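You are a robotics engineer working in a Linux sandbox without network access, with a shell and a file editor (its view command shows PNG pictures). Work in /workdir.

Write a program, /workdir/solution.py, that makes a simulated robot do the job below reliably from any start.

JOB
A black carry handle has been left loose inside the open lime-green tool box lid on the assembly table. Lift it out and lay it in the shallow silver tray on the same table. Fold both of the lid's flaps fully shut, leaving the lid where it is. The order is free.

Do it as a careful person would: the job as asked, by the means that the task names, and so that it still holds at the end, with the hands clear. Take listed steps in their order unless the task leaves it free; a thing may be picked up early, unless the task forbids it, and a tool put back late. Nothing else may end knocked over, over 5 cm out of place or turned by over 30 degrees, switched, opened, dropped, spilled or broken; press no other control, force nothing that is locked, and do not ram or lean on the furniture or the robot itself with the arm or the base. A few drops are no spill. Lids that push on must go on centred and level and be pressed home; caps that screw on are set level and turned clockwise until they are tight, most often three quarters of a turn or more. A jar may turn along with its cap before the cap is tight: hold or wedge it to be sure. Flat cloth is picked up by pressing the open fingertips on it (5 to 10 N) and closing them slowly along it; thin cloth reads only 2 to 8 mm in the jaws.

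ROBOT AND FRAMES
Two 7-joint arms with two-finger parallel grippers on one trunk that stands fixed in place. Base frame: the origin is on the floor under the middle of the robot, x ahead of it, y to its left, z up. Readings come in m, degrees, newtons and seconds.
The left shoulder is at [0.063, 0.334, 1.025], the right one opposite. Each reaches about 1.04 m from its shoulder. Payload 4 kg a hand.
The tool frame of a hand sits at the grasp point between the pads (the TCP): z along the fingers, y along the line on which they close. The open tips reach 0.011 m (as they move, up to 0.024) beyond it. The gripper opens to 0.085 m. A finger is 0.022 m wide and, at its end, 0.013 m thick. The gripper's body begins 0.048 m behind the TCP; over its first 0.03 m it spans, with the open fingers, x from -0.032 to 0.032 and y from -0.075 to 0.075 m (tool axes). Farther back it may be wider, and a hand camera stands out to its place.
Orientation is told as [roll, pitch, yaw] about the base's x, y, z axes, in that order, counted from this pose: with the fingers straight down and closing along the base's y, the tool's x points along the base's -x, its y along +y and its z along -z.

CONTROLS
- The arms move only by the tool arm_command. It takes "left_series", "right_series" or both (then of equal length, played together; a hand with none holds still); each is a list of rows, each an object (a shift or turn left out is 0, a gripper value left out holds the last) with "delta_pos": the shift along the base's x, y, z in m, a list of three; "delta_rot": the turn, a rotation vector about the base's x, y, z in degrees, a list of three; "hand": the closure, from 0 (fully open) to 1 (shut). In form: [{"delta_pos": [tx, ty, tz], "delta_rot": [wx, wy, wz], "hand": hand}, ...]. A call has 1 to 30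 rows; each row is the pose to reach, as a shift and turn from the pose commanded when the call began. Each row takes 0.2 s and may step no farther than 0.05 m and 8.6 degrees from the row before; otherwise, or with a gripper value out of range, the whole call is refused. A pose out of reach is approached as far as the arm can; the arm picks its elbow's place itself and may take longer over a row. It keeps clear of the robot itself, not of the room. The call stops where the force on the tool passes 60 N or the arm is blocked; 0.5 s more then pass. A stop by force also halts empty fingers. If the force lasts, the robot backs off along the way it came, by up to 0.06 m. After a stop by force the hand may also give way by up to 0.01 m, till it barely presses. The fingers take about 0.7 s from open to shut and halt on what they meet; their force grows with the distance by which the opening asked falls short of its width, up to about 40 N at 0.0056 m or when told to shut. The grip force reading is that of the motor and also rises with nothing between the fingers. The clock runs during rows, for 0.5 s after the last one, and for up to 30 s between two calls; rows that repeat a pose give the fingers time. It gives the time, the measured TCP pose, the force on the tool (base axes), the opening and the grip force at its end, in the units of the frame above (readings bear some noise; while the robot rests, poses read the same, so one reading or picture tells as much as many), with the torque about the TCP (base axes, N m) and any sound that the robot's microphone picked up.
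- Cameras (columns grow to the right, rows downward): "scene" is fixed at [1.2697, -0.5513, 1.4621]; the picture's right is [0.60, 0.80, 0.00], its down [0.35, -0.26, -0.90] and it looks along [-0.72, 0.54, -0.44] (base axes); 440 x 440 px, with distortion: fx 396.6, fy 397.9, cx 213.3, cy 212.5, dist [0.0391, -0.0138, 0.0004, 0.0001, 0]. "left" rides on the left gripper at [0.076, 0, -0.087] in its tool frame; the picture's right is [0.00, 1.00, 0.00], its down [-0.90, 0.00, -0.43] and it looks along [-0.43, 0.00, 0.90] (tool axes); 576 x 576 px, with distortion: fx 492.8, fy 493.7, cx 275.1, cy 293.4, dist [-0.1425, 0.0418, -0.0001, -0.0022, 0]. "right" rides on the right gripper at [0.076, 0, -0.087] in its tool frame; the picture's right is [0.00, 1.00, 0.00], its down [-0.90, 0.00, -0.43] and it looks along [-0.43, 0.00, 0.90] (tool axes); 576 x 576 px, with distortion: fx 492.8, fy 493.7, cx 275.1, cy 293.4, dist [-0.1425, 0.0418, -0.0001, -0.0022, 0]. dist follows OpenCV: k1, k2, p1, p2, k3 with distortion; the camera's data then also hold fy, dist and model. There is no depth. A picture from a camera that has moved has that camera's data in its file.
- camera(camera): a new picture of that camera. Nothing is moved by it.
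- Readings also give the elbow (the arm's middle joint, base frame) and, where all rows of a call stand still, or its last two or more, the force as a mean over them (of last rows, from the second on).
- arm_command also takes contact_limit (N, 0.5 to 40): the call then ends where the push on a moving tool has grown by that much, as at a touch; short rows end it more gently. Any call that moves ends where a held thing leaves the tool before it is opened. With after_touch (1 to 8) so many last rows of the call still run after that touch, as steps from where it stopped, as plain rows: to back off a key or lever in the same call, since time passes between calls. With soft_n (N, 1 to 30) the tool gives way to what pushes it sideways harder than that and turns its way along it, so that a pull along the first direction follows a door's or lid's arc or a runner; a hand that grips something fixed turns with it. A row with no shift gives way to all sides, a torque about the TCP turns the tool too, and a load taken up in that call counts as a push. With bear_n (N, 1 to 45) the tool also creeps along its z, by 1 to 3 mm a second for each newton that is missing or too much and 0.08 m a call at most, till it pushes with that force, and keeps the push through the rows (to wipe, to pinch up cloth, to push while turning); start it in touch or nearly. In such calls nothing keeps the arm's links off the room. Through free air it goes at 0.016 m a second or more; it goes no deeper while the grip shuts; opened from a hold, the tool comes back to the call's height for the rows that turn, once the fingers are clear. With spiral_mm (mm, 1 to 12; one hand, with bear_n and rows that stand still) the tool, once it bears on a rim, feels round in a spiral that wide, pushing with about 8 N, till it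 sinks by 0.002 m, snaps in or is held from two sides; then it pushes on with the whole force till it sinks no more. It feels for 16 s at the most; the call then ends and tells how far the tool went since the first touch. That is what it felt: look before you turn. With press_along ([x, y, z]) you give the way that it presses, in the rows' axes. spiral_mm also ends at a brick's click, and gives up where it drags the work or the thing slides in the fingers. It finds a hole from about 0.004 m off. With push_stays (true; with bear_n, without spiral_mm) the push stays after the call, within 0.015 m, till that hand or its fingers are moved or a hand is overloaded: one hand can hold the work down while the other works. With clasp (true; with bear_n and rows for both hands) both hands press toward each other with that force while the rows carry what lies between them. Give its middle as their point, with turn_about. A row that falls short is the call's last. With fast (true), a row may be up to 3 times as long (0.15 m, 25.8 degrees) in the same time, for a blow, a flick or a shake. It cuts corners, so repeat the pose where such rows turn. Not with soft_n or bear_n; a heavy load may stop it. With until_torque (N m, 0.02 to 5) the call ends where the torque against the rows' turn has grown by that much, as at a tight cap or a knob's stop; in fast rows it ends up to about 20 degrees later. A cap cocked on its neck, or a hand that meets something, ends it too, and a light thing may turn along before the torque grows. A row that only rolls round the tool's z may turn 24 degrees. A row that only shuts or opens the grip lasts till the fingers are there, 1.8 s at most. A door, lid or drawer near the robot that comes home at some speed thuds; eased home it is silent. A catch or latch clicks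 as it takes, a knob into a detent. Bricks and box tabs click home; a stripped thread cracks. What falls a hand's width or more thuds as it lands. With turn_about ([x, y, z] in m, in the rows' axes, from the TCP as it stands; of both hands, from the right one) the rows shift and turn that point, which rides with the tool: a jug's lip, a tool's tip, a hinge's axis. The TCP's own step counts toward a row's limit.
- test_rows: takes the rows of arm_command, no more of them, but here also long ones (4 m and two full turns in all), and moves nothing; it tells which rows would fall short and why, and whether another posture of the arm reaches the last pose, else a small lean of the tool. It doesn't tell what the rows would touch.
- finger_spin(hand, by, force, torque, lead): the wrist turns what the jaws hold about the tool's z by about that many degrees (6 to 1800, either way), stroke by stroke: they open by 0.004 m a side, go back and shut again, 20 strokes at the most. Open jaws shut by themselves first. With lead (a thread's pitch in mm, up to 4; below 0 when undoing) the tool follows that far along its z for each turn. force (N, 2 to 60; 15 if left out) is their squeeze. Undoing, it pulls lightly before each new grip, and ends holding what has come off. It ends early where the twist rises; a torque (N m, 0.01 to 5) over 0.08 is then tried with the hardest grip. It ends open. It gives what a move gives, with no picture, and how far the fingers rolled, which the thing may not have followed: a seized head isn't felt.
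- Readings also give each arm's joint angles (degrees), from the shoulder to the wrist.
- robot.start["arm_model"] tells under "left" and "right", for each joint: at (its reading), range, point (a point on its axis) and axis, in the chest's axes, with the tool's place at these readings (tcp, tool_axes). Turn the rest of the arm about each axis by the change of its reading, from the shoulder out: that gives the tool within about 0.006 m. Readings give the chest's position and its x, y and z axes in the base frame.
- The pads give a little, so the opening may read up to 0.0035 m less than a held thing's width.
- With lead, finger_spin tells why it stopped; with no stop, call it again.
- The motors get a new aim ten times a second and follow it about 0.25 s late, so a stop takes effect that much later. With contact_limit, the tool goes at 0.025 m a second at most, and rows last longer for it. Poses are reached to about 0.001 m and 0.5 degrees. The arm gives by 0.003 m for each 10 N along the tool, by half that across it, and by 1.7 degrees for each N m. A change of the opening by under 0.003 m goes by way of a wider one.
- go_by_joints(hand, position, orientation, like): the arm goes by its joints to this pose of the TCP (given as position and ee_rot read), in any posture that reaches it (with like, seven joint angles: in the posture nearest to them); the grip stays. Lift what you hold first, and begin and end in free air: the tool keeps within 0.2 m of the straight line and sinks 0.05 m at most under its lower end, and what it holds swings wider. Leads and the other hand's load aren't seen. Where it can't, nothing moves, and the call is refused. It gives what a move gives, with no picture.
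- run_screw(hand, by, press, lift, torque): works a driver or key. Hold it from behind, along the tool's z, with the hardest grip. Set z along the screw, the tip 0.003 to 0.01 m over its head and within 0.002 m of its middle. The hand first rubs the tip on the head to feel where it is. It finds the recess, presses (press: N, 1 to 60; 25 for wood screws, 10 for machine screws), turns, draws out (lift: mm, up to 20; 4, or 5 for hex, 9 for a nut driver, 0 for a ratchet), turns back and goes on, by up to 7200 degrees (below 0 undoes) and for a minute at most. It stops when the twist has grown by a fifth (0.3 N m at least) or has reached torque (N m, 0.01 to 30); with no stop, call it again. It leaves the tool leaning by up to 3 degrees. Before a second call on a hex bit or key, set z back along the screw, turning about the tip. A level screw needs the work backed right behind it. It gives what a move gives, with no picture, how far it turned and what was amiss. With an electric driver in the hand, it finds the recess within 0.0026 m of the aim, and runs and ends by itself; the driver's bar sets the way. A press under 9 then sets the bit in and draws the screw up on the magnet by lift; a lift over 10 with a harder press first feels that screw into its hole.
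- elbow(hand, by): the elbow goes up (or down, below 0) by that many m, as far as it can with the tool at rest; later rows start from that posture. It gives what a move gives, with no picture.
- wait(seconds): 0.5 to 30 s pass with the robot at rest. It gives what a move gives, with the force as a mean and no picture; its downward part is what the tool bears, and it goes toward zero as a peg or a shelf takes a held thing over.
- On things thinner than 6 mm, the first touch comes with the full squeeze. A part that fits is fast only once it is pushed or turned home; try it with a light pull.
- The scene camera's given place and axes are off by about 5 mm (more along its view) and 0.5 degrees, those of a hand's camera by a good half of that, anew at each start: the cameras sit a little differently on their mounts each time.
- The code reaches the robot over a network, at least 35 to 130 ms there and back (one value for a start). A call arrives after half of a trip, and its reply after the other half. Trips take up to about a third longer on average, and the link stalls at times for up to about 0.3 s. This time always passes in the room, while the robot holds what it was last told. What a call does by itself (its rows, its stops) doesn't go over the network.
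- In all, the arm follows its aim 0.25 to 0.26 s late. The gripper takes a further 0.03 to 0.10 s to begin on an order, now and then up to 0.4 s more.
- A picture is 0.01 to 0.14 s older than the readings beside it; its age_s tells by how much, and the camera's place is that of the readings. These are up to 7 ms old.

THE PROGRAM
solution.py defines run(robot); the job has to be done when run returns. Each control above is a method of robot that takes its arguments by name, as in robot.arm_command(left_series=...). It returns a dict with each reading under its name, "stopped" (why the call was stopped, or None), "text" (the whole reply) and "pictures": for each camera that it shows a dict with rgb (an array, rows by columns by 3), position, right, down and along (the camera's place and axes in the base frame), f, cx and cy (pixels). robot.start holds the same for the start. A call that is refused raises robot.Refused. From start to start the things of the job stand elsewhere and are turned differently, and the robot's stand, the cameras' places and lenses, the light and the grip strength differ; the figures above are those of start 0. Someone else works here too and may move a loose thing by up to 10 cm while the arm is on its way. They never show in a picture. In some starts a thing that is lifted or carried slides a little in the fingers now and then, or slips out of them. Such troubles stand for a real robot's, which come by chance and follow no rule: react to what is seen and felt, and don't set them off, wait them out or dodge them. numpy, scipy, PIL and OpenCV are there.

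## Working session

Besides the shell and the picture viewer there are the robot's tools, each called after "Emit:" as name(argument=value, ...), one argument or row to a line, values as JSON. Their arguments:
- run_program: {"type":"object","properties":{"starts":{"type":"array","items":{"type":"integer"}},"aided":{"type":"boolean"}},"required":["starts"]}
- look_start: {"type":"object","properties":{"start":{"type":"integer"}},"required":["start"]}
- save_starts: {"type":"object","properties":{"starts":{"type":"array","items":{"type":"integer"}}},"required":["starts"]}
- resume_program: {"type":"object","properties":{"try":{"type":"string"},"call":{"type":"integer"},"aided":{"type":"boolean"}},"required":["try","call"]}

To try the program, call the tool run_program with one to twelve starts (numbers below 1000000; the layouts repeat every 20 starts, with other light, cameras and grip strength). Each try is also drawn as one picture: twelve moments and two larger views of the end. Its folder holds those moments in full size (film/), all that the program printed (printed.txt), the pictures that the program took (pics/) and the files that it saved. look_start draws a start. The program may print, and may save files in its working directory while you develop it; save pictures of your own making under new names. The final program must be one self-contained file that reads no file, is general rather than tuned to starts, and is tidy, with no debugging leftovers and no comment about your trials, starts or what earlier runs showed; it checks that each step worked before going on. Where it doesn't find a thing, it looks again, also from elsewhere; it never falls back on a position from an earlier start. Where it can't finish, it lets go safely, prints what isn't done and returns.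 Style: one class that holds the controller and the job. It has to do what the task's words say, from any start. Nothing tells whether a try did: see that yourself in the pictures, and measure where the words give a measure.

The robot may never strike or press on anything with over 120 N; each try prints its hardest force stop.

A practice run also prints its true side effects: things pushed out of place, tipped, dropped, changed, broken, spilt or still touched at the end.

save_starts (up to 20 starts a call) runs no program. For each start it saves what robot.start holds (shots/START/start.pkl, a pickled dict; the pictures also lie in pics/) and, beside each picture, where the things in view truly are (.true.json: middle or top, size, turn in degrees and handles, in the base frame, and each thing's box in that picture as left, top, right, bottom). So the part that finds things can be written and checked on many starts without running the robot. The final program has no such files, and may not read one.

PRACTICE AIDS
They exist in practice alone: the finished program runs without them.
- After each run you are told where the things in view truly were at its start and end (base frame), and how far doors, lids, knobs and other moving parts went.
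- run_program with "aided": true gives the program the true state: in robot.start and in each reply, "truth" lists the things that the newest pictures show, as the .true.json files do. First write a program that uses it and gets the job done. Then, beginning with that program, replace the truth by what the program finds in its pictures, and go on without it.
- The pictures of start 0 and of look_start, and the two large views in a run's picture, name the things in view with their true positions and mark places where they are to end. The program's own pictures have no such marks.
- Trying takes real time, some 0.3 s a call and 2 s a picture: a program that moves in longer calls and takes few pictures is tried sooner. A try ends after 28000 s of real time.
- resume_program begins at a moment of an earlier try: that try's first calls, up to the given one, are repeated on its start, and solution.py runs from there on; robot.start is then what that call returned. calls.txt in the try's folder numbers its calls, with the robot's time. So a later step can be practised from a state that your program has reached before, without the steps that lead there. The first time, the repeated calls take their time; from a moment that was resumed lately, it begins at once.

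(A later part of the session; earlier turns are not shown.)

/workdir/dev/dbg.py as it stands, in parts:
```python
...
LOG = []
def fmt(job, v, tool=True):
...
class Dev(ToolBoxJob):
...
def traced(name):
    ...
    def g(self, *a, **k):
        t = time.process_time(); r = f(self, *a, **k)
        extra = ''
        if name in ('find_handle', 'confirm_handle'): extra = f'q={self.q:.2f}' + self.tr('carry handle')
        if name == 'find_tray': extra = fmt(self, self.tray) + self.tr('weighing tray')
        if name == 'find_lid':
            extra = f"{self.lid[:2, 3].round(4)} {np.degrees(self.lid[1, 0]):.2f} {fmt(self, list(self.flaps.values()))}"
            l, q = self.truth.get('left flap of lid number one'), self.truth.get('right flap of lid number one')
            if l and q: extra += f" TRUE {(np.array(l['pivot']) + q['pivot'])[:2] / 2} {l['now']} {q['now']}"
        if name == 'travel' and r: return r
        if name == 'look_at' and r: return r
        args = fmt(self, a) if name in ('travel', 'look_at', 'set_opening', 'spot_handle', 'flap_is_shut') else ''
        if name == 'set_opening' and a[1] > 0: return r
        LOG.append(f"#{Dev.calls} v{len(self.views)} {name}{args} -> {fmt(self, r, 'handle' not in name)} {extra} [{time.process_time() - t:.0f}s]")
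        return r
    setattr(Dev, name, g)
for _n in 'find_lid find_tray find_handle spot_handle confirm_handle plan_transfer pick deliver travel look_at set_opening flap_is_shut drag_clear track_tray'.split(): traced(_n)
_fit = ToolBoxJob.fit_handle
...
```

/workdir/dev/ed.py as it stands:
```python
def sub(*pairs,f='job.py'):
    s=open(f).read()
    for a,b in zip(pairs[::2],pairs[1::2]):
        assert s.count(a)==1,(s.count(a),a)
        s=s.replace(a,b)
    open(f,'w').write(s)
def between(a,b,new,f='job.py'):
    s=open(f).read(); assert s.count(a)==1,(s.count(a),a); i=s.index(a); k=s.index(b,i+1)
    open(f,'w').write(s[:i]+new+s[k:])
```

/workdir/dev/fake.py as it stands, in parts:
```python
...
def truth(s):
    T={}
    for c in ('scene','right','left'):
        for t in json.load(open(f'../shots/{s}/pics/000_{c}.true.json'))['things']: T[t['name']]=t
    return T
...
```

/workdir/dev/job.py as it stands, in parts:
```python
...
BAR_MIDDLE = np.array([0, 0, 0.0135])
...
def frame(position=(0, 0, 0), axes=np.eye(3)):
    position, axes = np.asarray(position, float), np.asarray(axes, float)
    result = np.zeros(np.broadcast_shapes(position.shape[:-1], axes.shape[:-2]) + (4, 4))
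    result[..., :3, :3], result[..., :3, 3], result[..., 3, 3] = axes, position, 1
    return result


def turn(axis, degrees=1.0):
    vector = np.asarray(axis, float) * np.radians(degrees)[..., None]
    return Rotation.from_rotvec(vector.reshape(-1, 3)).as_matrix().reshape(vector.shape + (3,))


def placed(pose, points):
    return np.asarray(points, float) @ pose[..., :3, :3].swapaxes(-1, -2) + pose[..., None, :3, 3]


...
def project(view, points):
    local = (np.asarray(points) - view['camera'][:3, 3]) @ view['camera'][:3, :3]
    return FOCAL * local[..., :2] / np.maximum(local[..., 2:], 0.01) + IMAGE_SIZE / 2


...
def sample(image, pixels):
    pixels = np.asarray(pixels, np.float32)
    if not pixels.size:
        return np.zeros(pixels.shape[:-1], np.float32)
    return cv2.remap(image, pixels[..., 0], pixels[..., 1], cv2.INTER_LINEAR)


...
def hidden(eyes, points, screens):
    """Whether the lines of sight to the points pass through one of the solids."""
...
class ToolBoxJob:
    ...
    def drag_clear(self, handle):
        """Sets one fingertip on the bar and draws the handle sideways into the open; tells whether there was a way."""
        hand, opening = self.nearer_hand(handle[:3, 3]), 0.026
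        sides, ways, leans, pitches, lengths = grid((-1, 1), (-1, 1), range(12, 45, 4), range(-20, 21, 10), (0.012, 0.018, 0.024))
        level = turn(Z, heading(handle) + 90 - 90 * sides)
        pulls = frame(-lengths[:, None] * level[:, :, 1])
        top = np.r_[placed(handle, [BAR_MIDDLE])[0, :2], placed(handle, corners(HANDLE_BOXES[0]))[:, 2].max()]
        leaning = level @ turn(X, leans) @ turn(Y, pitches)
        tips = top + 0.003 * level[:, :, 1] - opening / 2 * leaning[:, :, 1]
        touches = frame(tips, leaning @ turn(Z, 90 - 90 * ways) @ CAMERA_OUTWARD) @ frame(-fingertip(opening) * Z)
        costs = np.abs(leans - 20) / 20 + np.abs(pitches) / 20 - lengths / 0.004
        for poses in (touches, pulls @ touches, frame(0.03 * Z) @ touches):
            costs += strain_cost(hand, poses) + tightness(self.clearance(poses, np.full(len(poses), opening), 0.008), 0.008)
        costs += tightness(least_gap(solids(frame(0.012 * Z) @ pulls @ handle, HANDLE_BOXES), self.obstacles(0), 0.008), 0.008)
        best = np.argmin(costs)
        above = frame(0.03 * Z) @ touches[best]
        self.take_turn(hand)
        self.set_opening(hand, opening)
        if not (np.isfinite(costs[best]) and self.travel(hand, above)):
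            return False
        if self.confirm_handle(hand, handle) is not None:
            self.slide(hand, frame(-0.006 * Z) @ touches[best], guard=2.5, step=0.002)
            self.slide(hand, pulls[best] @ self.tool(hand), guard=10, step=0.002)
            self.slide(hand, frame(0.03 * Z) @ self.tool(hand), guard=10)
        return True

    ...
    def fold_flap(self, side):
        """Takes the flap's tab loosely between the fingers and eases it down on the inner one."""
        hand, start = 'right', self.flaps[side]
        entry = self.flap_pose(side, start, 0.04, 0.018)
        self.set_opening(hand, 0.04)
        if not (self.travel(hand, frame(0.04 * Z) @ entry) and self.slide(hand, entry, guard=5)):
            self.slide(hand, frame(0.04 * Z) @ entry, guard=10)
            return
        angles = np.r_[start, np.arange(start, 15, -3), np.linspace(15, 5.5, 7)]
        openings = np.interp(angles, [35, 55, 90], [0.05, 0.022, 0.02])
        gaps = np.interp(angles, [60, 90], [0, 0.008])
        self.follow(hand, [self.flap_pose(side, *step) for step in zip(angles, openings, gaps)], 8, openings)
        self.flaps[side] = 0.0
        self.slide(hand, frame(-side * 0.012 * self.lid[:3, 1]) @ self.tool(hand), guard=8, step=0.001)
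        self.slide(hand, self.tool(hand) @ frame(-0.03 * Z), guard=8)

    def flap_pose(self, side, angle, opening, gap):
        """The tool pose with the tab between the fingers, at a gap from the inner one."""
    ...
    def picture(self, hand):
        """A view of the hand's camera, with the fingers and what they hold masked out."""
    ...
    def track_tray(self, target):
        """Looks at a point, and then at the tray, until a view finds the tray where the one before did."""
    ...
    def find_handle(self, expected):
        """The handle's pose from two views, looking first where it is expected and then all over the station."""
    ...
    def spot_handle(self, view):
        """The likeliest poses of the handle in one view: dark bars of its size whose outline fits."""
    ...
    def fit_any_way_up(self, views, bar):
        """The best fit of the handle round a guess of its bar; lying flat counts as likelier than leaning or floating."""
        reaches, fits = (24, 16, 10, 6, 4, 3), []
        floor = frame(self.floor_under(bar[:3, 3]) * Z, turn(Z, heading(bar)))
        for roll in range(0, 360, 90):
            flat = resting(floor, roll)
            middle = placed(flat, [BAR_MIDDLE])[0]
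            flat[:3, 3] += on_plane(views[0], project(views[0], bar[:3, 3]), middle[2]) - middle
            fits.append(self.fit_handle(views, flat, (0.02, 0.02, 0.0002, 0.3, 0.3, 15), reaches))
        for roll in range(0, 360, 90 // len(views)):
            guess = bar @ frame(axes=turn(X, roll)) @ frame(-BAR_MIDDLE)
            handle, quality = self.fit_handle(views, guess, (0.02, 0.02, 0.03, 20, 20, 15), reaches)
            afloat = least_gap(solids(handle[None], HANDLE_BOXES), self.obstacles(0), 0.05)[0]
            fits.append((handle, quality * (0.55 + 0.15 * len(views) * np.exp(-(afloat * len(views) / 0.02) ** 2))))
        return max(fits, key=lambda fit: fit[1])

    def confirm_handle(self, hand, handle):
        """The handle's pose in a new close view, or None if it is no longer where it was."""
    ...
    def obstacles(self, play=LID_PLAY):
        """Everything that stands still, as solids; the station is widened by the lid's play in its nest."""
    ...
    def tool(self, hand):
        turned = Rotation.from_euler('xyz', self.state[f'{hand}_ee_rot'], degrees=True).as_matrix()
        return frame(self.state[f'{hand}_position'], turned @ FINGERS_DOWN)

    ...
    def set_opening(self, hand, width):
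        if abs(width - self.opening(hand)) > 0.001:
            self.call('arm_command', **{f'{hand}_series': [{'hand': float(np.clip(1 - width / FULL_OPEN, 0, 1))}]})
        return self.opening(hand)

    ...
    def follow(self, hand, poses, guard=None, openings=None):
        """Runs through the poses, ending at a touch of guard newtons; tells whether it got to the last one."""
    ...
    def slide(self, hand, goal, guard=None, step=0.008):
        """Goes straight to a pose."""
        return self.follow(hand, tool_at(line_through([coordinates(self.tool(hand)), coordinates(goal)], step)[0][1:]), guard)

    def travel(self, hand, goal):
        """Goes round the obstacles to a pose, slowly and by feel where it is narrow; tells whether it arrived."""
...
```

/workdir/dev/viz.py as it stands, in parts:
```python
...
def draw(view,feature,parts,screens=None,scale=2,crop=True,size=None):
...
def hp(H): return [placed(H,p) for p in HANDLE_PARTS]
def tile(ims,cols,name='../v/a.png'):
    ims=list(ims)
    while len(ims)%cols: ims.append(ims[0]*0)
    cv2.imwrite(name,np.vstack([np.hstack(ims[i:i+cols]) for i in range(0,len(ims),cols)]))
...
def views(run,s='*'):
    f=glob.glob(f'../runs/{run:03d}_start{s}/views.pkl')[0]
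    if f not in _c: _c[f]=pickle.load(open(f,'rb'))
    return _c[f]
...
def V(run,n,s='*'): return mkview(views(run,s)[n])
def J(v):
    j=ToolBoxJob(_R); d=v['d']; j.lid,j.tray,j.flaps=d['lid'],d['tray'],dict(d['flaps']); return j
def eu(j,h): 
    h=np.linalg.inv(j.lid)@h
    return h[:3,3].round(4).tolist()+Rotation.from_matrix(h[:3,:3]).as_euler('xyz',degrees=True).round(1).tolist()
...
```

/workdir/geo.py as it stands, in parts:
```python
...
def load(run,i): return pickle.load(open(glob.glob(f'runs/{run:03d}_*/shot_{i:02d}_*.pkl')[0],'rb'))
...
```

Emit:
run_program(
  starts=[0,2,3,4],
  aided=true,
)

```text
start 0: the program ran to its end; ended at 585 s after 273 calls; force stops 0; side effects: none; picture: runs/017_start0/film.png
truly, at the start (base frame, m): carry handle middle [0.64, -0.205, 0.97], turned -90.0 degrees; weighing tray top [0.624, 0.587, 0.854], turned -27.0 degrees; left flap of lid number one middle [0.703, -0.155, 1.03], turned to 91.0 degrees (shut 0.0, open 98.0); right flap of lid number one middle [0.703, -0.403, 1.03], turned to 88.0 degrees (shut 0.0, open 98.0); left closing rod middle [0.548, -0.118, 0.981], turned to -0.0 degrees (shut 0.0, open 80.0); right closing rod middle [0.548, -0.443, 0.981], turned to -0.0 degrees (shut 0.0, open 80.0); tool box lid number one middle [0.702, -0.279, 0.967], turned -90.0 degrees; right press ram middle [0.678, 0.214, 0.948], slid to 0.0 (shut 0.0, open 0.05)
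truly, at the end (base frame, m): carry handle middle [0.631, 0.599, 0.868], turned 63.0 degrees; weighing tray top [0.624, 0.587, 0.854], turned -27.0 degrees; left flap of lid number one middle [0.703, -0.152, 1.03], turned to 95.4 degrees (shut 0.0, open 98.0); right flap of lid number one middle [0.703, -0.403, 1.03], turned to 87.8 degrees (shut 0.0, open 98.0); right closing rod middle [0.548, -0.443, 0.981], turned to -0.0 degrees (shut 0.0, open 80.0); left closing rod middle [0.548, -0.118, 0.981], turned to -0.0 degrees (shut 0.0, open 80.0); tool box lid number one middle [0.702, -0.279, 0.967], turned -90.0 degrees; right press ram middle [0.678, 0.214, 0.948], slid to 0.0 (shut 0.0, open 0.05)
truly, parts that move: left flap of lid number one turns from 0 (shut) to 98 (open) degrees: 91 at the start, 91 to 95.4 on the way, 95.4 at the end; right flap of lid number one turns from 0 (shut) to 98 (open) degrees: 88 at the start, 87.8 to 88 on the way, 87.8 at the end; left closing rod turns from 0 (shut) to 80 (open) degrees: -0 at the start, -0 to -0 on the way, -0 at the end; right closing rod turns from 0 (shut) to 80 (open) degrees: -0 at the start, -0 to -0 on the way, -0 at the end; right press ram slides from 0 (shut) to 50 (open) mm: 0 at the start, 0 to 0 on the way, 0 at the end; left press ram slides from 0 (shut) to 50 (open) mm: 0 at the start, 0 to 0 on the way, 0 at the end
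Stopped: the handle could not be brought to the tray.
Not done: the handle is not in the tray, the left flap is not shut, the right flap is not shut.

start 2: the program ran to its end; ended at 215 s after 95 calls; force stops 0; side effects: none; picture: runs/017_start2/film.png
truly, at the start (base frame, m): carry handle middle [0.65, -0.155, 0.97], turned -90.0 degrees; weighing tray top [0.417, 0.401, 0.854], turned -165.0 degrees; left flap of lid number one middle [0.713, -0.105, 1.03], turned to 91.0 degrees (shut 0.0, open 98.0); right flap of lid number one middle [0.713, -0.353, 1.03], turned to 88.0 degrees (shut 0.0, open 98.0); left closing rod middle [0.548, -0.068, 0.981], turned to -0.0 degrees (shut 0.0, open 80.0); right closing rod middle [0.548, -0.393, 0.981], turned to -0.0 degrees (shut 0.0, open 80.0); right press ram middle [0.678, 0.264, 0.948], slid to 0.0 (shut 0.0, open 0.05)
truly, at the end (base frame, m): carry handle middle [0.42, 0.398, 0.875], turned -75.0 degrees; weighing tray top [0.417, 0.401, 0.854], turned -165.0 degrees; left flap of lid number one middle [0.714, -0.151, 0.986], turned to -0.0 degrees (shut 0.0, open 98.0); right flap of lid number one middle [0.713, -0.31, 0.986], turned to -0.0 degrees (shut 0.0, open 98.0); right closing rod middle [0.548, -0.393, 0.981], turned to -0.0 degrees (shut 0.0, open 80.0); left closing rod middle [0.548, -0.068, 0.981], turned to -0.0 degrees (shut 0.0, open 80.0); tool box lid number one middle [0.712, -0.23, 0.967], turned -90.0 degrees; weighing tray middle [0.417, 0.401, 0.858], turned -165.0 degrees; right press ram middle [0.678, 0.264, 0.948], slid to 0.0 (shut 0.0, open 0.05)
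truly, parts that move: left flap of lid number one turns from 0 (shut) to 98 (open) degrees: 91 at the start, -0 to 91.9 on the way, -0 at the end; right flap of lid number one turns from 0 (shut) to 98 (open) degrees: 88 at the start, -0 to 88 on the way, -0 at the end; left closing rod turns from 0 (shut) to 80 (open) degrees: -0 at the start, -0 to -0 on the way, -0 at the end; right closing rod turns from 0 (shut) to 80 (open) degrees: -0 at the start, -0 to -0 on the way, -0 at the end; right press ram slides from 0 (shut) to 50 (open) mm: 0 at the start, 0 to 0 on the way, 0 at the end; left press ram slides from 0 (shut) to 50 (open) mm: 0 at the start, 0 to 0 on the way, 0 at the end
Done.

start 3: the program ran to its end; ended at 181 s after 79 calls; force stops 0; side effects: none; picture: runs/017_start3/film.png
truly, at the start (base frame, m): carry handle middle [0.69, -0.255, 0.97], turned -90.0 degrees; left flap of lid number one middle [0.753, -0.205, 1.03], turned to 91.0 degrees (shut 0.0, open 98.0); right flap of lid number one middle [0.753, -0.453, 1.03], turned to 88.0 degrees (shut 0.0, open 98.0); left closing rod middle [0.598, -0.168, 0.981], turned to -0.0 degrees (shut 0.0, open 80.0); right press ram middle [0.728, 0.164, 0.948], slid to 0.0 (shut 0.0, open 0.05)
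truly, at the end (base frame, m): carry handle middle [0.615, -0.054, 0.871], turned -88.0 degrees; left flap of lid number one middle [0.753, -0.205, 1.03], turned to 91.0 degrees (shut 0.0, open 98.0); right flap of lid number one middle [0.753, -0.453, 1.03], turned to 88.0 degrees (shut 0.0, open 98.0); left closing rod middle [0.598, -0.168, 0.981], turned to -0.0 degrees (shut 0.0, open 80.0); right closing rod middle [0.598, -0.493, 0.981], turned to -0.0 degrees (shut 0.0, open 80.0); tool box lid number one middle [0.752, -0.329, 0.967], turned -90.0 degrees
truly, parts that move: left flap of lid number one turns from 0 (shut) to 98 (open) degrees: 91 at the start, 91 to 91 on the way, 91 at the end; right flap of lid number one turns from 0 (shut) to 98 (open) degrees: 88 at the start, 88 to 88 on the way, 88 at the end; left closing rod turns from 0 (shut) to 80 (open) degrees: -0 at the start, -0 to -0 on the way, -0 at the end; right press ram slides from 0 (shut) to 50 (open) mm: 0 at the start, 0 to 0 on the way, 0 at the end; right closing rod turns from 0 (shut) to 80 (open) degrees: -0 at the start, -0 to -0 on the way, -0 at the end; left press ram slides from 0 (shut) to 50 (open) mm: 0 at the start, 0 to 0 on the way, 0 at the end
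Stopped: there is no room to grip the handle.
Not done: the handle is not in the tray, the left flap is not shut, the right flap is not shut.

start 4: the program ran to its end; ended at 419 s after 189 calls; force stops 0; side effects: none; picture: runs/017_start4/film.png
truly, at the start (base frame, m): carry handle middle [0.69, -0.155, 0.97], turned -90.0 degrees; left flap of lid number one middle [0.753, -0.105, 1.03], turned to 91.0 degrees (shut 0.0, open 98.0); right flap of lid number one middle [0.753, -0.353, 1.03], turned to 88.0 degrees (shut 0.0, open 98.0); left closing rod middle [0.598, -0.068, 0.981], turned to -0.0 degrees (shut 0.0, open 80.0); right closing rod middle [0.598, -0.393, 0.981], turned to -0.0 degrees (shut 0.0, open 80.0)
truly, at the end (base frame, m): carry handle middle [0.595, 0.409, 0.868], turned 112.0 degrees; weighing tray top [0.593, 0.41, 0.854], turned -158.0 degrees; left flap of lid number one middle [0.753, -0.151, 0.986], turned to -0.0 degrees (shut 0.0, open 98.0); right flap of lid number one middle [0.753, -0.31, 0.986], turned to -0.0 degrees (shut 0.0, open 98.0); right closing rod middle [0.598, -0.393, 0.981], turned to -0.0 degrees (shut 0.0, open 80.0); left closing rod middle [0.598, -0.068, 0.981], turned to -0.0 degrees (shut 0.0, open 80.0); tool box lid number one middle [0.752, -0.229, 0.967], turned -90.0 degrees; weighing tray middle [0.593, 0.41, 0.858], turned -158.0 degrees
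truly, parts that move: left flap of lid number one turns from 0 (shut) to 98 (open) degrees: 91 at the start, -0 to 91.1 on the way, -0 at the end; right flap of lid number one turns from 0 (shut) to 98 (open) degrees: 88 at the start, -0 to 88 on the way, -0 at the end; left closing rod turns from 0 (shut) to 80 (open) degrees: -0 at the start, -0 to -0 on the way, -0 at the end; right closing rod turns from 0 (shut) to 80 (open) degrees: -0 at the start, -0 to -0 on the way, -0 at the end; left press ram slides from 0 (shut) to 50 (open) mm: 0 at the start, 0 to 0 on the way, 0 at the end; right press ram slides from 0 (shut) to 50 (open) mm: 0 at the start, 0 to 0 on the way, 0 at the end
Done.
```

```bash
cd /workdir; cat > lg <<'E'
#!/bin/sh
grep -v "spot_handle\|set_opening\|track_tray.*True\|pick -> True" runs/$1_start$2/log.txt | sed 's/, /,/g; s/-0\.0,/0,/g; s/opening=/o=/; s/width=/w=/; s/ \[[0-9]s\]//' | cut -c1-190
E
chmod +x lg; ./lg 017 0 | head -60; echo; ./lg 017 3; echo;  ./lg 017 4
```

```text
#11 v3 find_lid -> None [ 0.7029 -0.2793] 0.02 (90.361,88.371) TRUE [ 0.702 -0.28 ] 91.0 88.0
#16 v5 find_tray -> None P[-0.0781,0.8666,0.854,0.0,0.0,154.0] TRUE [-0.0786,0.8663,0.858] yaw -27.0 tilt 0
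#21 v7 find_handle -> P[-0.0625,0.0746,0.9702,0.1,0,-0.1] q=0.77 TRUE [-0.0629,0.0743,0.97] yaw -90.0 tilt 0
#21 v7 plan_transfer -> {hand=right grasp=T[-0.063,0.07,0.997,0,0,20] o=0.041 w=0.029 place=T[-0.16,0.305,0.898,0,0,20] to_tray=False cost=17.539} 
#24 v8 confirm_handle -> None q=0.81 TRUE [-0.0579,0.0913,0.97] yaw -90.0 tilt 0
#24 v8 pick -> False 
#29 v10 find_lid -> None [ 0.7027 -0.2802] -0.07 (90.965,87.517) TRUE [ 0.702 -0.28 ] 91.0 88.0
#33 v12 find_handle -> P[-0.0534,0.1039,0.9701,0.1,0.0,0.4] q=0.82 TRUE [-0.0548,0.1031,0.97] yaw -90.0 tilt 0
#33 v12 plan_transfer -> None 
#37 v13 confirm_handle -> P[-0.0541,0.1039,0.9702,0.1,0.1,0.1] q=0.71 TRUE [-0.0548,0.1031,0.97] yaw -90.0 tilt 0
   #38 t=80.8 right stop=the force on the tool  [] T[-0.053,0.082,1.002,0,0,36] F=[0.2,0.1,1.8]
#40 v13 drag_clear -> True 
#45 v15 find_lid -> None [ 0.7023 -0.2794] -0.06 (90.879,87.843) TRUE [ 0.702 -0.28 ] 91.0 88.0
#49 v17 find_handle -> P[-0.0539,0.1024,0.9703,0.1,0.0,0.3] q=0.77 TRUE [-0.0544,0.1024,0.97] yaw -90.0 tilt 0
#49 v17 plan_transfer -> None 
#53 v18 confirm_handle -> P[-0.0543,0.1022,0.9704,0.2,0.1,0.2] q=0.77 TRUE [-0.0544,0.1024,0.97] yaw -90.0 tilt 0
   #54 t=114.7 right stop=the force on the tool  [] T[-0.053,0.081,1.003,0,0,32] F=[-0.8,-0.2,0.6]
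#56 v18 drag_clear -> True 
#61 v20 find_lid -> None [ 0.7027 -0.2799] 0.01 (91.012,87.818) TRUE [ 0.702 -0.28 ] 91.0 88.0
#65 v22 find_handle -> P[-0.0547,0.1024,0.9701,0.1,0.0,0.1] q=0.80 TRUE [-0.0547,0.1019,0.97] yaw -90.0 tilt 0
#65 v22 plan_transfer -> None 
#69 v23 confirm_handle -> P[-0.0548,0.1018,0.9703,0.1,0.1,-0.0] q=0.77 TRUE [-0.0547,0.1019,0.97] yaw -90.0 tilt 0
   #70 t=149.5 right stop=the force on the tool  [] T[-0.055,0.081,1.003,0,0,32] F=[0.0,-1.3,0.8]
#72 v23 drag_clear -> True 
#77 v25 find_lid -> None [ 0.7028 -0.2797] 0.01 (90.839,87.971) TRUE [ 0.702 -0.28 ] 91.0 88.0
#81 v27 find_handle -> P[-0.0545,0.101,0.9702,0.1,0.0,-0.3] q=0.79 TRUE [-0.0548,0.1007,0.97] yaw -90.0 tilt 0
#81 v27 plan_transfer -> None 
#85 v28 confirm_handle -> P[-0.0549,0.1007,0.9703,0.1,0.1,-0.3] q=0.76 TRUE [-0.0548,0.1007,0.97] yaw -90.0 tilt 0
   #86 t=185.5 right stop=the force on the tool  [] T[-0.055,0.079,1.003,0,0,32] F=[-0.2,0.7,0.6]
#88 v28 drag_clear -> True 
#93 v30 find_lid -> None [ 0.7025 -0.2796] 0.01 (90.584,88.029) TRUE [ 0.702 -0.28 ] 91.0 88.0
#97 v32 find_handle -> P[-0.056,0.099,0.9702,0.1,0.0,-0.2] q=0.79 TRUE [-0.0565,0.0986,0.97] yaw -90.0 tilt 0
#97 v32 plan_transfer -> None 
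#101 v33 confirm_handle -> P[-0.0566,0.0984,0.9702,0.1,0.1,-0.3] q=0.76 TRUE [-0.0565,0.0986,0.97] yaw -90.0 tilt 0
   #102 t=218.7 right stop=the force on the tool  [] T[-0.056,0.079,1.003,0,0,32] F=[0.9,-0.3,0.4]
#104 v33 drag_clear -> True 
#109 v35 find_lid -> None [ 0.7024 -0.2795] -0.04 (90.954,87.834) TRUE [ 0.702 -0.28 ] 91.1 87.9
#113 v37 find_handle -> P[-0.0571,0.0981,0.9701,0.1,0,-0.2] q=0.79 TRUE [-0.0575,0.0975,0.97] yaw -90.0 tilt 0
#113 v37 plan_transfer -> None 
#117 v38 confirm_handle -> P[-0.0578,0.0973,0.9702,0.1,0.0,-0.3] q=0.81 TRUE [-0.0575,0.0975,0.97] yaw -90.0 tilt 0
   #118 t=250.9 right stop=the force on the tool  [] T[-0.057,0.077,1.005,0,0,28] F=[1.1,0.6,0.7]
#120 v38 drag_clear -> True 
#125 v40 find_lid -> None [ 0.7026 -0.2788] -0.03 (85.836,88.353) TRUE [ 0.702 -0.28 ] 91.1 87.9
#129 v42 find_handle -> P[-0.0573,0.0961,0.9703,0.1,0.0,-0.1] q=0.77 TRUE [-0.0577,0.0958,0.97] yaw -90.0 tilt 0
#129 v42 plan_transfer -> None 
#133 v43 confirm_handle -> P[-0.0576,0.0957,0.9703,0.1,0.1,-0.2] q=0.79 TRUE [-0.0577,0.0958,0.97] yaw -90.0 tilt 0
   #134 t=282.5 right stop=the force on the tool  [] T[-0.057,0.075,1.003,0,0,32] F=[-0.3,-0.8,1.2]
#136 v43 drag_clear -> True 
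#141 v45 find_lid -> None [ 0.7028 -0.2794] -0.09 (90.632,88.145) TRUE [ 0.702 -0.28 ] 91.1 87.9
#145 v47 find_handle -> P[-0.0588,0.0952,0.9701,0.1,0.0,-0.2] q=0.81 TRUE [-0.0599,0.0953,0.97] yaw -90.0 tilt 0
#145 v47 plan_transfer -> None 
#149 v48 confirm_handle -> P[-0.0591,0.0948,0.9702,0.1,0.0,-0.1] q=0.76 TRUE [-0.0599,0.0953,0.97] yaw -90.0 tilt 0
   #150 t=315.0 right stop=the force on the tool  [] T[-0.059,0.075,1.005,0,0,28] F=[-0.2,-0.9,0.6]
#152 v48 drag_clear -> True 
#157 v50 find_lid -> None [ 0.703  -0.2792] 0.04 (90.690,88.115) TRUE [ 0.702 -0.28 ] 91.1 87.9
#161 v52 find_handle -> P[-0.0596,0.094,0.9701,0.1,0,-0.4] q=0.78 TRUE [-0.0599,0.0932,0.97] yaw -90.0 tilt 0
#161 v52 plan_transfer -> None 
#165 v53 confirm_handle -> P[-0.0598,0.0932,0.9703,0.1,0.0,-0.5] q=0.79 TRUE [-0.0599,0.0932,0.97] yaw -90.0 tilt 0
   #166 t=347.2 right stop=the force on the tool  [] T[-0.06,0.075,1.007,-1,0,24] F=[0.1,0.6,0.9]
#168 v53 drag_clear -> True 

   #1 t=1.0 left stop=None ['left hand out of reach,approached as far as the arm can: row 2 (row 2: joint 6 at its end (1 is at the shoulder); short by 0.018 m and 1.0 degrees)'] T[0.457,0.0
#11 v3 find_lid -> None [ 0.7506 -0.3298] 0.14 (90.721,87.914) TRUE [ 0.752 -0.33 ] 91.0 88.0
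#16 v5 find_tray -> None P[0.0481,0.858,0.854,0.0,0.0,141.9] TRUE [0.0475,0.8567,0.858] yaw 142.0 tilt 0
#21 v7 find_handle -> P[-0.0604,0.0747,0.97,0.0,0,-0.2] q=0.79 TRUE [-0.0604,0.075,0.97] yaw -90.0 tilt 0
#21 v7 plan_transfer -> {hand=right grasp=T[-0.06,0.07,0.997,0,0,20] o=0.041 w=0.029 place=T[-0.16,0.305,0.898,0,0,20] to_tray=False cost=18.359} 
#24 v8 confirm_handle -> P[-0.0605,0.0748,0.97,0,0,-0.4] q=0.69 TRUE [-0.0604,0.075,0.97] yaw -90.0 tilt 0
#27 v9 confirm_handle -> P[-0.0614,0.0755,0.9701,-0.1,0,-0.4] q=0.54 TRUE [-0.0604,0.075,0.97] yaw -90.0 tilt 0
   #31 t=71.7 right stop=the force on the tool  [] T[-0.158,0.306,0.897,0,0,20] F=[0.3,-0.7,0.3]
#33 v9 deliver -> [0.592,-0.03,0.87] 
#38 v11 find_handle -> P[-0.1577,0.314,0.871,-0.1,0,0.3] q=0.74 TRUE [-0.1568,0.3132,0.871] yaw -89.0 tilt 0
#38 v11 plan_transfer -> {hand=left grasp=T[-0.158,0.314,0.899,0,0,0] o=0.050 w=0.026 place=T[0.038,0.846,0.901,-33,-21,29] to_tray=True cost=10.426} 
#41 v12 confirm_handle -> None q=0.87 TRUE [-0.1449,0.2892,0.871] yaw -90.0 tilt 0
#41 v12 pick -> False 
#46 v14 find_handle -> P[-0.1134,0.2244,0.871,0,0.0,179.1] q=0.58 TRUE [-0.113,0.2241,0.871] yaw -91.0 tilt 0
#46 v14 plan_transfer -> {hand=left grasp=T[-0.086,0.231,0.903,-1,-8,-16] o=0.037 w=0.028 place=T[0.057,0.825,0.904,-35,-27,23] to_tray=True cost=14.685} 
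#50 v15 confirm_handle -> P[-0.1132,0.2248,0.8711,-0.1,0,179.4] q=0.83 TRUE [-0.113,0.2241,0.871] yaw -91.0 tilt 0
#53 v16 confirm_handle -> P[-0.1128,0.2239,0.8712,-0.1,0,179.9] q=0.80 TRUE [-0.113,0.2241,0.871] yaw -91.0 tilt 0
   #56 t=132.1 left stop=the held thing left th [] T[-0.124,0.305,1.161,0,-18,-16] F=[0.2,1.3,1.1]
#56 v16 travel(left,T[-0.041,0.86,1.205,2,-21,28]) -> False 
#56 v16 look_at(left,[0.797,0.528,0.854],0.400) -> None 
#56 v16 track_tray -> False 
#56 v16 deliver -> [0.605,-0.033,0.87] 
#61 v18 find_handle -> P[-0.1326,0.2707,0.871,0.1,0.0,-1.9] q=0.67 TRUE [-0.1319,0.2702,0.871] yaw -92.0 tilt 0
#61 v18 plan_transfer -> {hand=left grasp=T[-0.105,0.271,0.898,-2,-8,-4] o=0.051 w=0.027 place=T[0.061,0.829,0.902,-36,-25,20] to_tray=True cost=11.779} 
#64 v19 confirm_handle -> P[-0.1324,0.2704,0.8713,0.2,0.1,-2.3] q=0.88 TRUE [-0.1319,0.2702,0.871] yaw -92.0 tilt 0
#67 v20 confirm_handle -> P[-0.1322,0.271,0.8717,0.2,0.0,-2.6] q=0.81 TRUE [-0.1319,0.2702,0.871] yaw -92.0 tilt 0
   #70 t=160.9 left stop=the held thing left th [] T[-0.11,0.272,0.938,-2,-8,-5] F=[-0.4,-0.7,4.0]
#70 v20 travel(left,T[-0.041,0.86,1.205,2,-21,28]) -> False 
#70 v20 look_at(left,[0.797,0.528,0.854],0.400) -> None 
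#70 v20 track_tray -> False 
#70 v20 deliver -> [0.614,-0.057,0.87] 
#75 v22 find_handle -> P[-0.062,0.1517,0.9569,-58.0,-0.1,179.8] q=0.67 TRUE [-0.1349,0.2762,0.871] yaw -88.0 tilt 0
#75 v22 plan_transfer -> None 
#77 v22 drag_clear -> False 
end t=181.1 calls=79 undone=['the handle is not in the tray','the left flap is not shut','the right flap is not shut'] cpu=64

#11 v3 find_lid -> None [ 0.7544 -0.2292] -0.00 (90.874,87.743) TRUE [ 0.752 -0.23 ] 91.0 88.0
#16 v5 find_tray -> None P[-0.1594,0.6385,0.854,0.0,0.0,22.0] TRUE [-0.1614,0.6392,0.858] yaw -158.0 tilt 0
#21 v7 find_handle -> P[-0.0639,0.0746,0.9701,0.1,0.0,-0.0] q=0.80 TRUE [-0.0644,0.0742,0.97] yaw -90.0 tilt 0
#21 v7 plan_transfer -> {hand=right grasp=T[-0.066,0.07,0.998,0,-8,20] o=0.041 w=0.029 place=T[-0.162,0.307,0.9,0,-8,15] to_tray=False cost=18.508} 
#24 v8 confirm_handle -> None q=0.10 TRUE [-0.0434,0.1032,0.97] yaw -89.0 tilt 0
#24 v8 pick -> False 
#29 v10 find_lid -> None [ 0.7532 -0.2294] 0.04 (90.822,87.749) TRUE [ 0.752 -0.23 ] 91.0 88.0
#33 v12 find_handle -> P[-0.0411,0.1045,0.9701,0.1,0,1.0] q=0.81 TRUE [-0.0422,0.1034,0.97] yaw -89.0 tilt 0
#33 v12 plan_transfer -> None 
#37 v13 confirm_handle -> P[-0.0416,0.1049,0.9703,0.1,0.1,-0.1] q=0.74 TRUE [-0.0422,0.1034,0.97] yaw -89.0 tilt 0
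   #38 t=84.2 right stop=the force on the tool  [] T[-0.041,0.083,1.001,1,1,36] F=[0.1,0.2,0.9]
#40 v13 drag_clear -> True 
#45 v15 find_lid -> None [ 0.7533 -0.2295] 0.01 (90.990,87.622) TRUE [ 0.752 -0.23 ] 91.0 88.0
#49 v17 find_handle -> P[-0.0413,0.1032,0.9701,0.1,-0.1,1.0] q=0.76 TRUE [-0.0413,0.1025,0.97] yaw -89.0 tilt 0
#49 v17 plan_transfer -> None 
#53 v18 confirm_handle -> P[-0.0423,0.1024,0.9702,0.1,0.0,0.8] q=0.74 TRUE [-0.0413,0.1025,0.97] yaw -89.0 tilt 0
   #54 t=117.7 right stop=the force on the tool  [] T[-0.04,0.082,1.004,1,1,32] F=[0.9,0.0,1.6]
#56 v18 drag_clear -> True 
#61 v20 find_lid -> None [ 0.7534 -0.2294] 0.03 (90.948,87.854) TRUE [ 0.752 -0.23 ] 91.0 88.0
#65 v22 find_handle -> P[-0.0407,0.1002,0.9701,0.1,0,0.8] q=0.82 TRUE [-0.0413,0.0995,0.97] yaw -89.0 tilt 0
#65 v22 plan_transfer -> None 
#69 v23 confirm_handle -> P[-0.0419,0.1004,0.9703,0.1,0.1,1.0] q=0.79 TRUE [-0.0413,0.0995,0.97] yaw -89.0 tilt 0
   #70 t=151.8 right stop=the force on the tool  [] T[-0.039,0.079,1.003,1,0,32] F=[-0.3,-0.1,1.2]
#72 v23 drag_clear -> True 
#77 v25 find_lid -> None [ 0.7532 -0.2293] 0.07 (90.590,87.869) TRUE [ 0.752 -0.23 ] 91.0 87.9
#81 v27 find_handle -> P[-0.0418,0.1002,0.9699,0.1,-0.1,0.7] q=0.66 TRUE [-0.0421,0.0994,0.97] yaw -89.0 tilt 0
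#81 v27 plan_transfer -> None 
#85 v28 confirm_handle -> P[-0.0426,0.0996,0.97,0.1,0.1,0.9] q=0.81 TRUE [-0.0421,0.0994,0.97] yaw -89.0 tilt 0
   #86 t=183.0 right stop=the force on the tool  [] T[-0.041,0.081,1.003,1,1,32] F=[0.2,-0.4,0.4]
#88 v28 drag_clear -> True 
#93 v30 find_lid -> None [ 0.7536 -0.2294] 0.08 (90.883,87.941) TRUE [ 0.752 -0.23 ] 91.1 87.9
#97 v32 find_handle -> P[-0.043,0.0954,0.9699,0,0.0,0.5] q=0.80 TRUE [-0.0434,0.0954,0.97] yaw -89.0 tilt 0
#97 v32 plan_transfer -> None 
#101 v33 confirm_handle -> P[-0.044,0.0952,0.9699,0.0,0.1,0.6] q=0.84 TRUE [-0.0434,0.0954,0.97] yaw -89.0 tilt 0
   #102 t=218.0 right stop=the force on the tool  [] T[-0.046,0.074,1.006,1,-9,28] F=[-0.7,0.6,1.6]
#104 v33 drag_clear -> True 
#109 v35 find_lid -> None [ 0.7534 -0.2298] 0.08 (90.988,87.106) TRUE [ 0.752 -0.23 ] 91.1 87.9
#113 v37 find_handle -> P[-0.042,0.0705,0.9624,90.0,0.0,-0.1] q=0.65 TRUE [-0.0433,0.0708,0.963] yaw 90.0 tilt 94
#113 v37 plan_transfer -> {hand=right grasp=T[-0.12,0.074,0.985,-68,3,18] o=0.046 w=0.022 place=T[-0.208,0.317,0.889,-68,3,8] to_tray=False cost=26.995} 
#116 v38 confirm_handle -> P[-0.0429,0.0693,0.9629,89.9,0.1,-0.5] q=0.82 TRUE [-0.0433,0.0708,0.963] yaw 90.0 tilt 94
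#119 v39 confirm_handle -> P[-0.0425,0.0698,0.963,89.9,0.2,-0.5] q=0.89 TRUE [-0.0433,0.0708,0.963] yaw 90.0 tilt 94
   #125 t=270.6 right stop=the force on the tool  [] T[-0.209,0.318,0.888,-68,3,8] F=[-1.0,-0.3,1.2]
#127 v39 deliver -> [0.624,0.075,0.87] 
#133 v41 find_handle -> P[-0.1293,0.3113,0.8635,90.0,0.0,-0.4] q=0.72 TRUE [-0.13,0.3109,0.864] yaw 90.0 tilt 94
#133 v41 plan_transfer -> {hand=left grasp=T[-0.129,0.298,0.884,0,0,0] o=0.039 w=0.015 place=T[-0.154,0.63,0.893,22,-4,-9] to_tray=True cost=2.581} 
#136 v42 confirm_handle -> P[-0.1302,0.3095,0.8635,90.0,-0.3,-0.4] q=0.74 TRUE [-0.13,0.3109,0.864] yaw 90.0 tilt 94
#139 v43 confirm_handle -> P[-0.1308,0.3096,0.8639,90.0,-0.5,-0.3] q=0.63 TRUE [-0.13,0.3109,0.864] yaw 90.0 tilt 94
   #145 t=321.6 left stop=the force on the tool  [] T[-0.152,0.63,0.902,21,-3,-9] F=[0.0,-0.3,0.7]
#147 v44 deliver -> [0.593,0.414,0.874] 
#152 v46 find_handle -> P[-0.1569,0.6384,0.8674,90.1,0.0,21.7] q=0.45 TRUE [-0.1575,0.639,0.868] yaw 112.0 tilt 94
#154 v47 find_tray -> None P[-0.1579,0.6389,0.854,0.0,0.0,21.9] TRUE [-0.1595,0.64,0.858] yaw -158.0 tilt 0
#160 v49 find_lid -> None [ 0.7532 -0.2293] 0.06 (90.705,87.869) TRUE [ 0.752 -0.23 ] 91.1 87.9
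   #170 t=377.7 right stop=the force on the tool  [] T[-0.033,0.052,1.015,0,-10,0] F=[-0.7,-1.0,0.9]
#171 v49 flap_is_shut(1) -> True 
#176 v51 find_lid -> None [ 0.7531 -0.2283] 0.16 (0.000,88.441) TRUE [ 0.752 -0.23 ] -0.0 87.9
   #182 t=403.6 right stop=None ['heard: thud'] T[-0.004,-0.028,1.016,0,-12,-33] F=[0.1,1.2,-0.7]
   #186 t=413.6 right stop=the force on the tool  [] T[-0.034,-0.052,1.015,0,-10,0] F=[0.2,0.5,0.7]
#187 v51 flap_is_shut(-1) -> True 
end t=419.2 calls=189 undone=[] cpu=107
```

```bash
cd /workdir/dev; grep spot_handle ../runs/017_start3/log.txt | tail -3 | cut -c1-200; cat > t9.py <<'E'
from viz import *
ims=[]
v,w=V(17,20,3),V(17,21,3); j=J(w); t=w['truth']['carry handle']; H=frame(t['centre'],turn(Z,t['yaw']+90))
g=j.spot_handle(v); print([eu(j,x) for x in g])
print([ (eu(j,h),q) for h,q in [j.fit_any_way_up([v],x@frame(BAR_MIDDLE)) for x in g+[H]]])
h,q=j.fit_any_way_up([v,w],g[0]@frame(BAR_MIDDLE)); print(eu(j,h),q)
for x in (v,w): ims.append(draw(x,'dark',hp(h),j.obstacles(0),1,False))
tile(ims,2)
E
python3 t9.py
```

```text
#44 v13 spot_handle(view12) -> (P[-0.1135, 0.2252, 0.871, -0.0, -0.0, 179.3])  [3s]
#59 v17 spot_handle(view16) -> (P[-0.1325, 0.2709, 0.871, 0.1, 0.0, -1.9],P[-0.0942, 0.2697, 0.871, 0.1, 0.0, -2.1])  [3s]
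#73 v21 spot_handle(view20) -> (P[-0.0625, 0.1567, 0.966, 0.0, -0.0, 179.8],P[-0.1359, 0.2766, 0.871, 0.0, 0.0, 1.9])  [3s]
[[-0.0625, 0.1567, 0.966, 0.0, -0.0, 179.8], [-0.1359, 0.2766, 0.871, 0.0, 0.0, 1.9]]
[([-0.0623, 0.1569, 0.966, -0.8, 0.6, -179.8], np.float64(0.4375793481451593)), ([-0.1358, 0.2766, 0.871, 0.0, 0.0, 1.9], np.float64(0.7024776941908868)), ([-0.1357, 0.2766, 0.871, 0.0, 0.0, 1.9], np.float64(0.7027889847745794))]
[-0.062, 0.1517, 0.9569, -58.0, -0.1, 179.8] 0.5443479442544197
```

View /workdir/v/a.png

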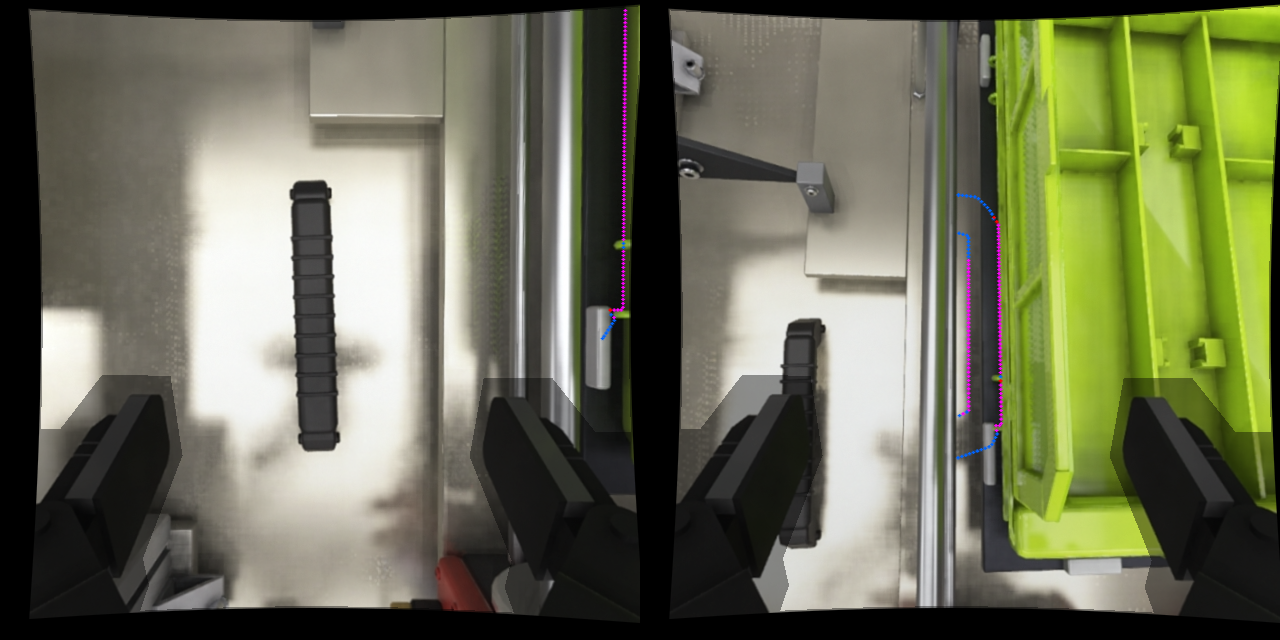

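```bash
cd /workdir/dev; python3 - <<'E'
from ed import *
sub("""        return max(fits, key=lambda fit: fit[1])

    def confirm""","""        return max(((handle, quality * self.share_in_sight(views, handle) ** 0.5) for handle, quality in fits), key=lambda fit: fit[1])

    def share_in_sight(self, views, handle):
        points = placed(handle, BAR_MIDDLE + np.outer(np.linspace(-0.08, 0.08, 9), X))
        return np.mean([sample(view['free'], project(view, points[None])) * ~hidden(view['camera'][:3, 3], points, self.obstacles(0))
                        for view in views])

    def confirm""")
sub("""        if name in ('find_handle', 'confirm_handle'): extra = f'q={self.q:.2f}' + self.tr('carry handle')""",
"""        if name == 'fit_any_way_up':
            if len(a[0]) == 1: return r
            self.q = r[1]
            if r[1] > 0.5: return r
        if name in ('find_handle', 'confirm_handle'): extra = f'q={self.q:.2f}' + self.tr('carry handle')""",
"track_tray'.split","track_tray fit_any_way_up'.split","'handle' not in name)","'handle' not in name and 'fit' not in name)",f='dbg.py')
E
cat > ctx.py <<'E'
"""ctx.py run start view body.py: builds ../solution.py that resumes with the state of a logged view and runs body(job)."""
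import sys,pickle,numpy as np
run,s,n=map(int,sys.argv[1:4]); vs=pickle.load(open(f'../runs/{run:03d}_start{s}/views.pkl','rb')); d=vs[n]
m={}
for v in vs: m[v['hand']]=(np.linalg.inv(v['tool'])@v['camera']).tolist()
src=open('job.py').read()+open('dbg.py').read()+open(sys.argv[4]).read()+f'''
def run(robot):
    class S: pass
    job = Dev.__new__(Dev); job.robot = robot; job.state = dict(robot.start)
    job.mounts = {{k: np.array(v) for k, v in {m}.items()}}
    job.lid = np.array({d['lid'].tolist()}); job.tray = np.array({d['tray'].tolist()}); job.flaps = {dict((k,float(v)) for k,v in d['flaps'].items())}
    job.held = dict(left=None, right=None); job.failed_grasps = []; job.undone = []
    try: body(job)
    finally:
        open('log.txt', 'w').write('\\n'.join(LOG) + '\\n'); pickle.dump(job.views, open('views.pkl', 'wb'))
'''
open('../solution.py','w').write(src)
E
cat > b1.py <<'E'
def body(j):
    side=-1; hand='right'; start=j.flaps[side]
    def tr(tag):
        j.picture(hand); t=j.truth.get('right flap of lid number one'); l=j.truth.get('tool box lid number one')
        print(tag, t and (t['now'], t['pivot']), j.state['right_ft_force'])
    entry = j.flap_pose(side, start, 0.04, 0.018)
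    j.set_opening(hand, 0.04); j.travel(hand, frame(0.04 * Z) @ entry); j.slide(hand, entry, guard=5)
    for angles in ([start,85,82,79,76,73,70],np.arange(67,40,-3),np.arange(40,20,-3),[19,16],[15,13.5,12],[10.5,9],[7.5],[6.5],[5.5]):
        openings = np.interp(angles, [35, 55, 90], [0.05, 0.022, 0.02]); gaps = np.interp(angles, [60, 90], [0, 0.008])
        j.follow(hand, [j.flap_pose(side, *step) for step in zip(angles, openings, gaps)], 8, openings); tr(angles[-1])
    for k in range(4):
        j.slide(hand, frame(-side * 0.002 * j.lid[:3, 1]) @ j.tool(hand), guard=8, step=0.001); tr('r')
E
python3 ctx.py 17 4 50 b1.py; sed -i "s/job.lid = np.array(.*); job.tray/job.lid = frame((0.7531, -0.2283, 0), turn(Z, 0.16)); job.tray/; s/job.flaps = {1: .*/job.flaps = {1: 0.0, -1: 88.4}/" ../solution.py; sed -n 172,180p ../runs/017_start4/calls.txt | cut -c1-100
```

```text
172 381.8 s arm_command
173 383.4 s arm_command
174 383.4 s camera
175 385.4 s arm_command
176 385.5 s camera
177 387.4 s arm_command
178 390.5 s arm_command
179 392.6 s arm_command
180 399.2 s arm_command
```

Emit:
resume_program(
  try="017_start4",
  call=176,
  aided=true,
)

```text
start 4: the program ran to its end; ended at 404 s after 29 calls; force stops 0; side effects: none; picture: runs/018_start4/film.png
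truly, at the start (base frame, m): carry handle middle [0.69, -0.155, 0.97], turned -90.0 degrees; left flap of lid number one middle [0.753, -0.105, 1.03], turned to 91.0 degrees (shut 0.0, open 98.0); right flap of lid number one middle [0.753, -0.353, 1.03], turned to 88.0 degrees (shut 0.0, open 98.0); left closing rod middle [0.598, -0.068, 0.981], turned to -0.0 degrees (shut 0.0, open 80.0); right closing rod middle [0.598, -0.393, 0.981], turned to -0.0 degrees (shut 0.0, open 80.0)
truly, at the end (base frame, m): carry handle middle [0.601, 0.408, 0.868], turned 111.0 degrees; left flap of lid number one middle [0.757, -0.154, 0.986], turned to -0.0 degrees (shut 0.0, open 98.0); right flap of lid number one middle [0.757, -0.313, 0.986], turned to -0.0 degrees (shut 0.0, open 98.0); tool box lid number one middle [0.755, -0.232, 0.967], turned -90.0 degrees; right closing rod middle [0.598, -0.393, 0.981], turned to -0.0 degrees (shut 0.0, open 80.0); left closing rod middle [0.598, -0.068, 0.981], turned to -0.0 degrees (shut 0.0, open 80.0); weighing tray middle [0.593, 0.41, 0.858], turned -158.0 degrees
truly, parts that move: left flap of lid number one turns from 0 (shut) to 98 (open) degrees: 91 at the start, -0 to 92.4 on the way, -0 at the end; right flap of lid number one turns from 0 (shut) to 98 (open) degrees: 88 at the start, -0 to 88 on the way, -0 at the end; left closing rod turns from 0 (shut) to 80 (open) degrees: -0 at the start, -0 to -0 on the way, -0 at the end; right closing rod turns from 0 (shut) to 80 (open) degrees: -0 at the start, -0 to -0 on the way, -0 at the end; right press ram slides from 0 (shut) to 50 (open) mm: 0 at the start, 0 to 0 on the way, 0 at the end
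70 (74.1, [0.755, -0.357, 0.986]) [-0.8, 0.9, -0.6]
43 (39.8, [0.755, -0.357, 0.986]) [-0.1, 0.5, 0.8]
22 (19.5, [0.755, -0.357, 0.986]) [-0.6, 0.6, 0.1]
16 (11.8, [0.755, -0.357, 0.986]) [-0.4, 1.4, -0.7]
12 (8.9, [0.755, -0.357, 0.986]) [0.0, 1.1, 0.3]
9 (5.9, [0.755, -0.357, 0.986]) [0.0, 0.2, -0.1]
7.5 (3.5, [0.755, -0.357, 0.986]) [-0.4, 0.0, -0.4]
6.5 (3.9, [0.755, -0.357, 0.986]) [0.0, 0.9, -0.8]
5.5 (1.3, [0.755, -0.357, 0.986]) [-1.2, 0.2, -0.7]
r (-0.0, [0.755, -0.357, 0.986]) [0.4, 0.5, 0.2]
r (-0.0, [0.755, -0.357, 0.986]) [0.4, -0.3, -0.3]
r (-0.0, [0.755, -0.357, 0.986]) [0.4, 0.8, -0.2]
r (-0.0, [0.755, -0.357, 0.986]) [0.3, -0.5, -0.3]
```

```bash
cd /workdir/dev; python3 - <<'E'
from ed import *
sub("np.linspace(15, 5.5, 7)","np.linspace(15, 5.5, 14)")
sub("""            self.slide(hand, pulls[best] @ self.tool(hand), guard=10, step=0.002)
""","""            pressing = frame(-0.0015 * Z) @ self.tool(hand)
            self.slide(hand, pressing)
            self.slide(hand, pulls[best] @ pressing, guard=12, step=0.002)
""")
E
cat > b2.py <<'E'
def body(j):
    H=j.find_handle(placed(j.lid,[(-0.055,0.1,0.97)])[0])
    f=j.slide
    def slide(hand,goal,guard=None,step=0.008):
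        if guard==12:
            a=j.tool(hand)
            for k in np.linspace(0,1,7)[1:]:
                g=a.copy(); g[:3,3]+=k*(goal-a)[:3,3]; r=f(hand,g,guard,step); j.picture(hand)
                print(fmt(j,j.tool(hand)),j.state[hand+'_ft_force'],j.tr('carry handle'),j.truth['tool box lid number one']['centre'])
            return r
        r=f(hand,goal,guard,step); print('slide',guard,fmt(j,j.tool(hand)),j.state[hand+'_ft_force']); return r
    j.slide=slide
    j.drag_clear(H); j.picture('right'); print(j.tr('carry handle'))
E
python3 ctx.py 17 0 11 b2.py
```

```text
(no output)
```

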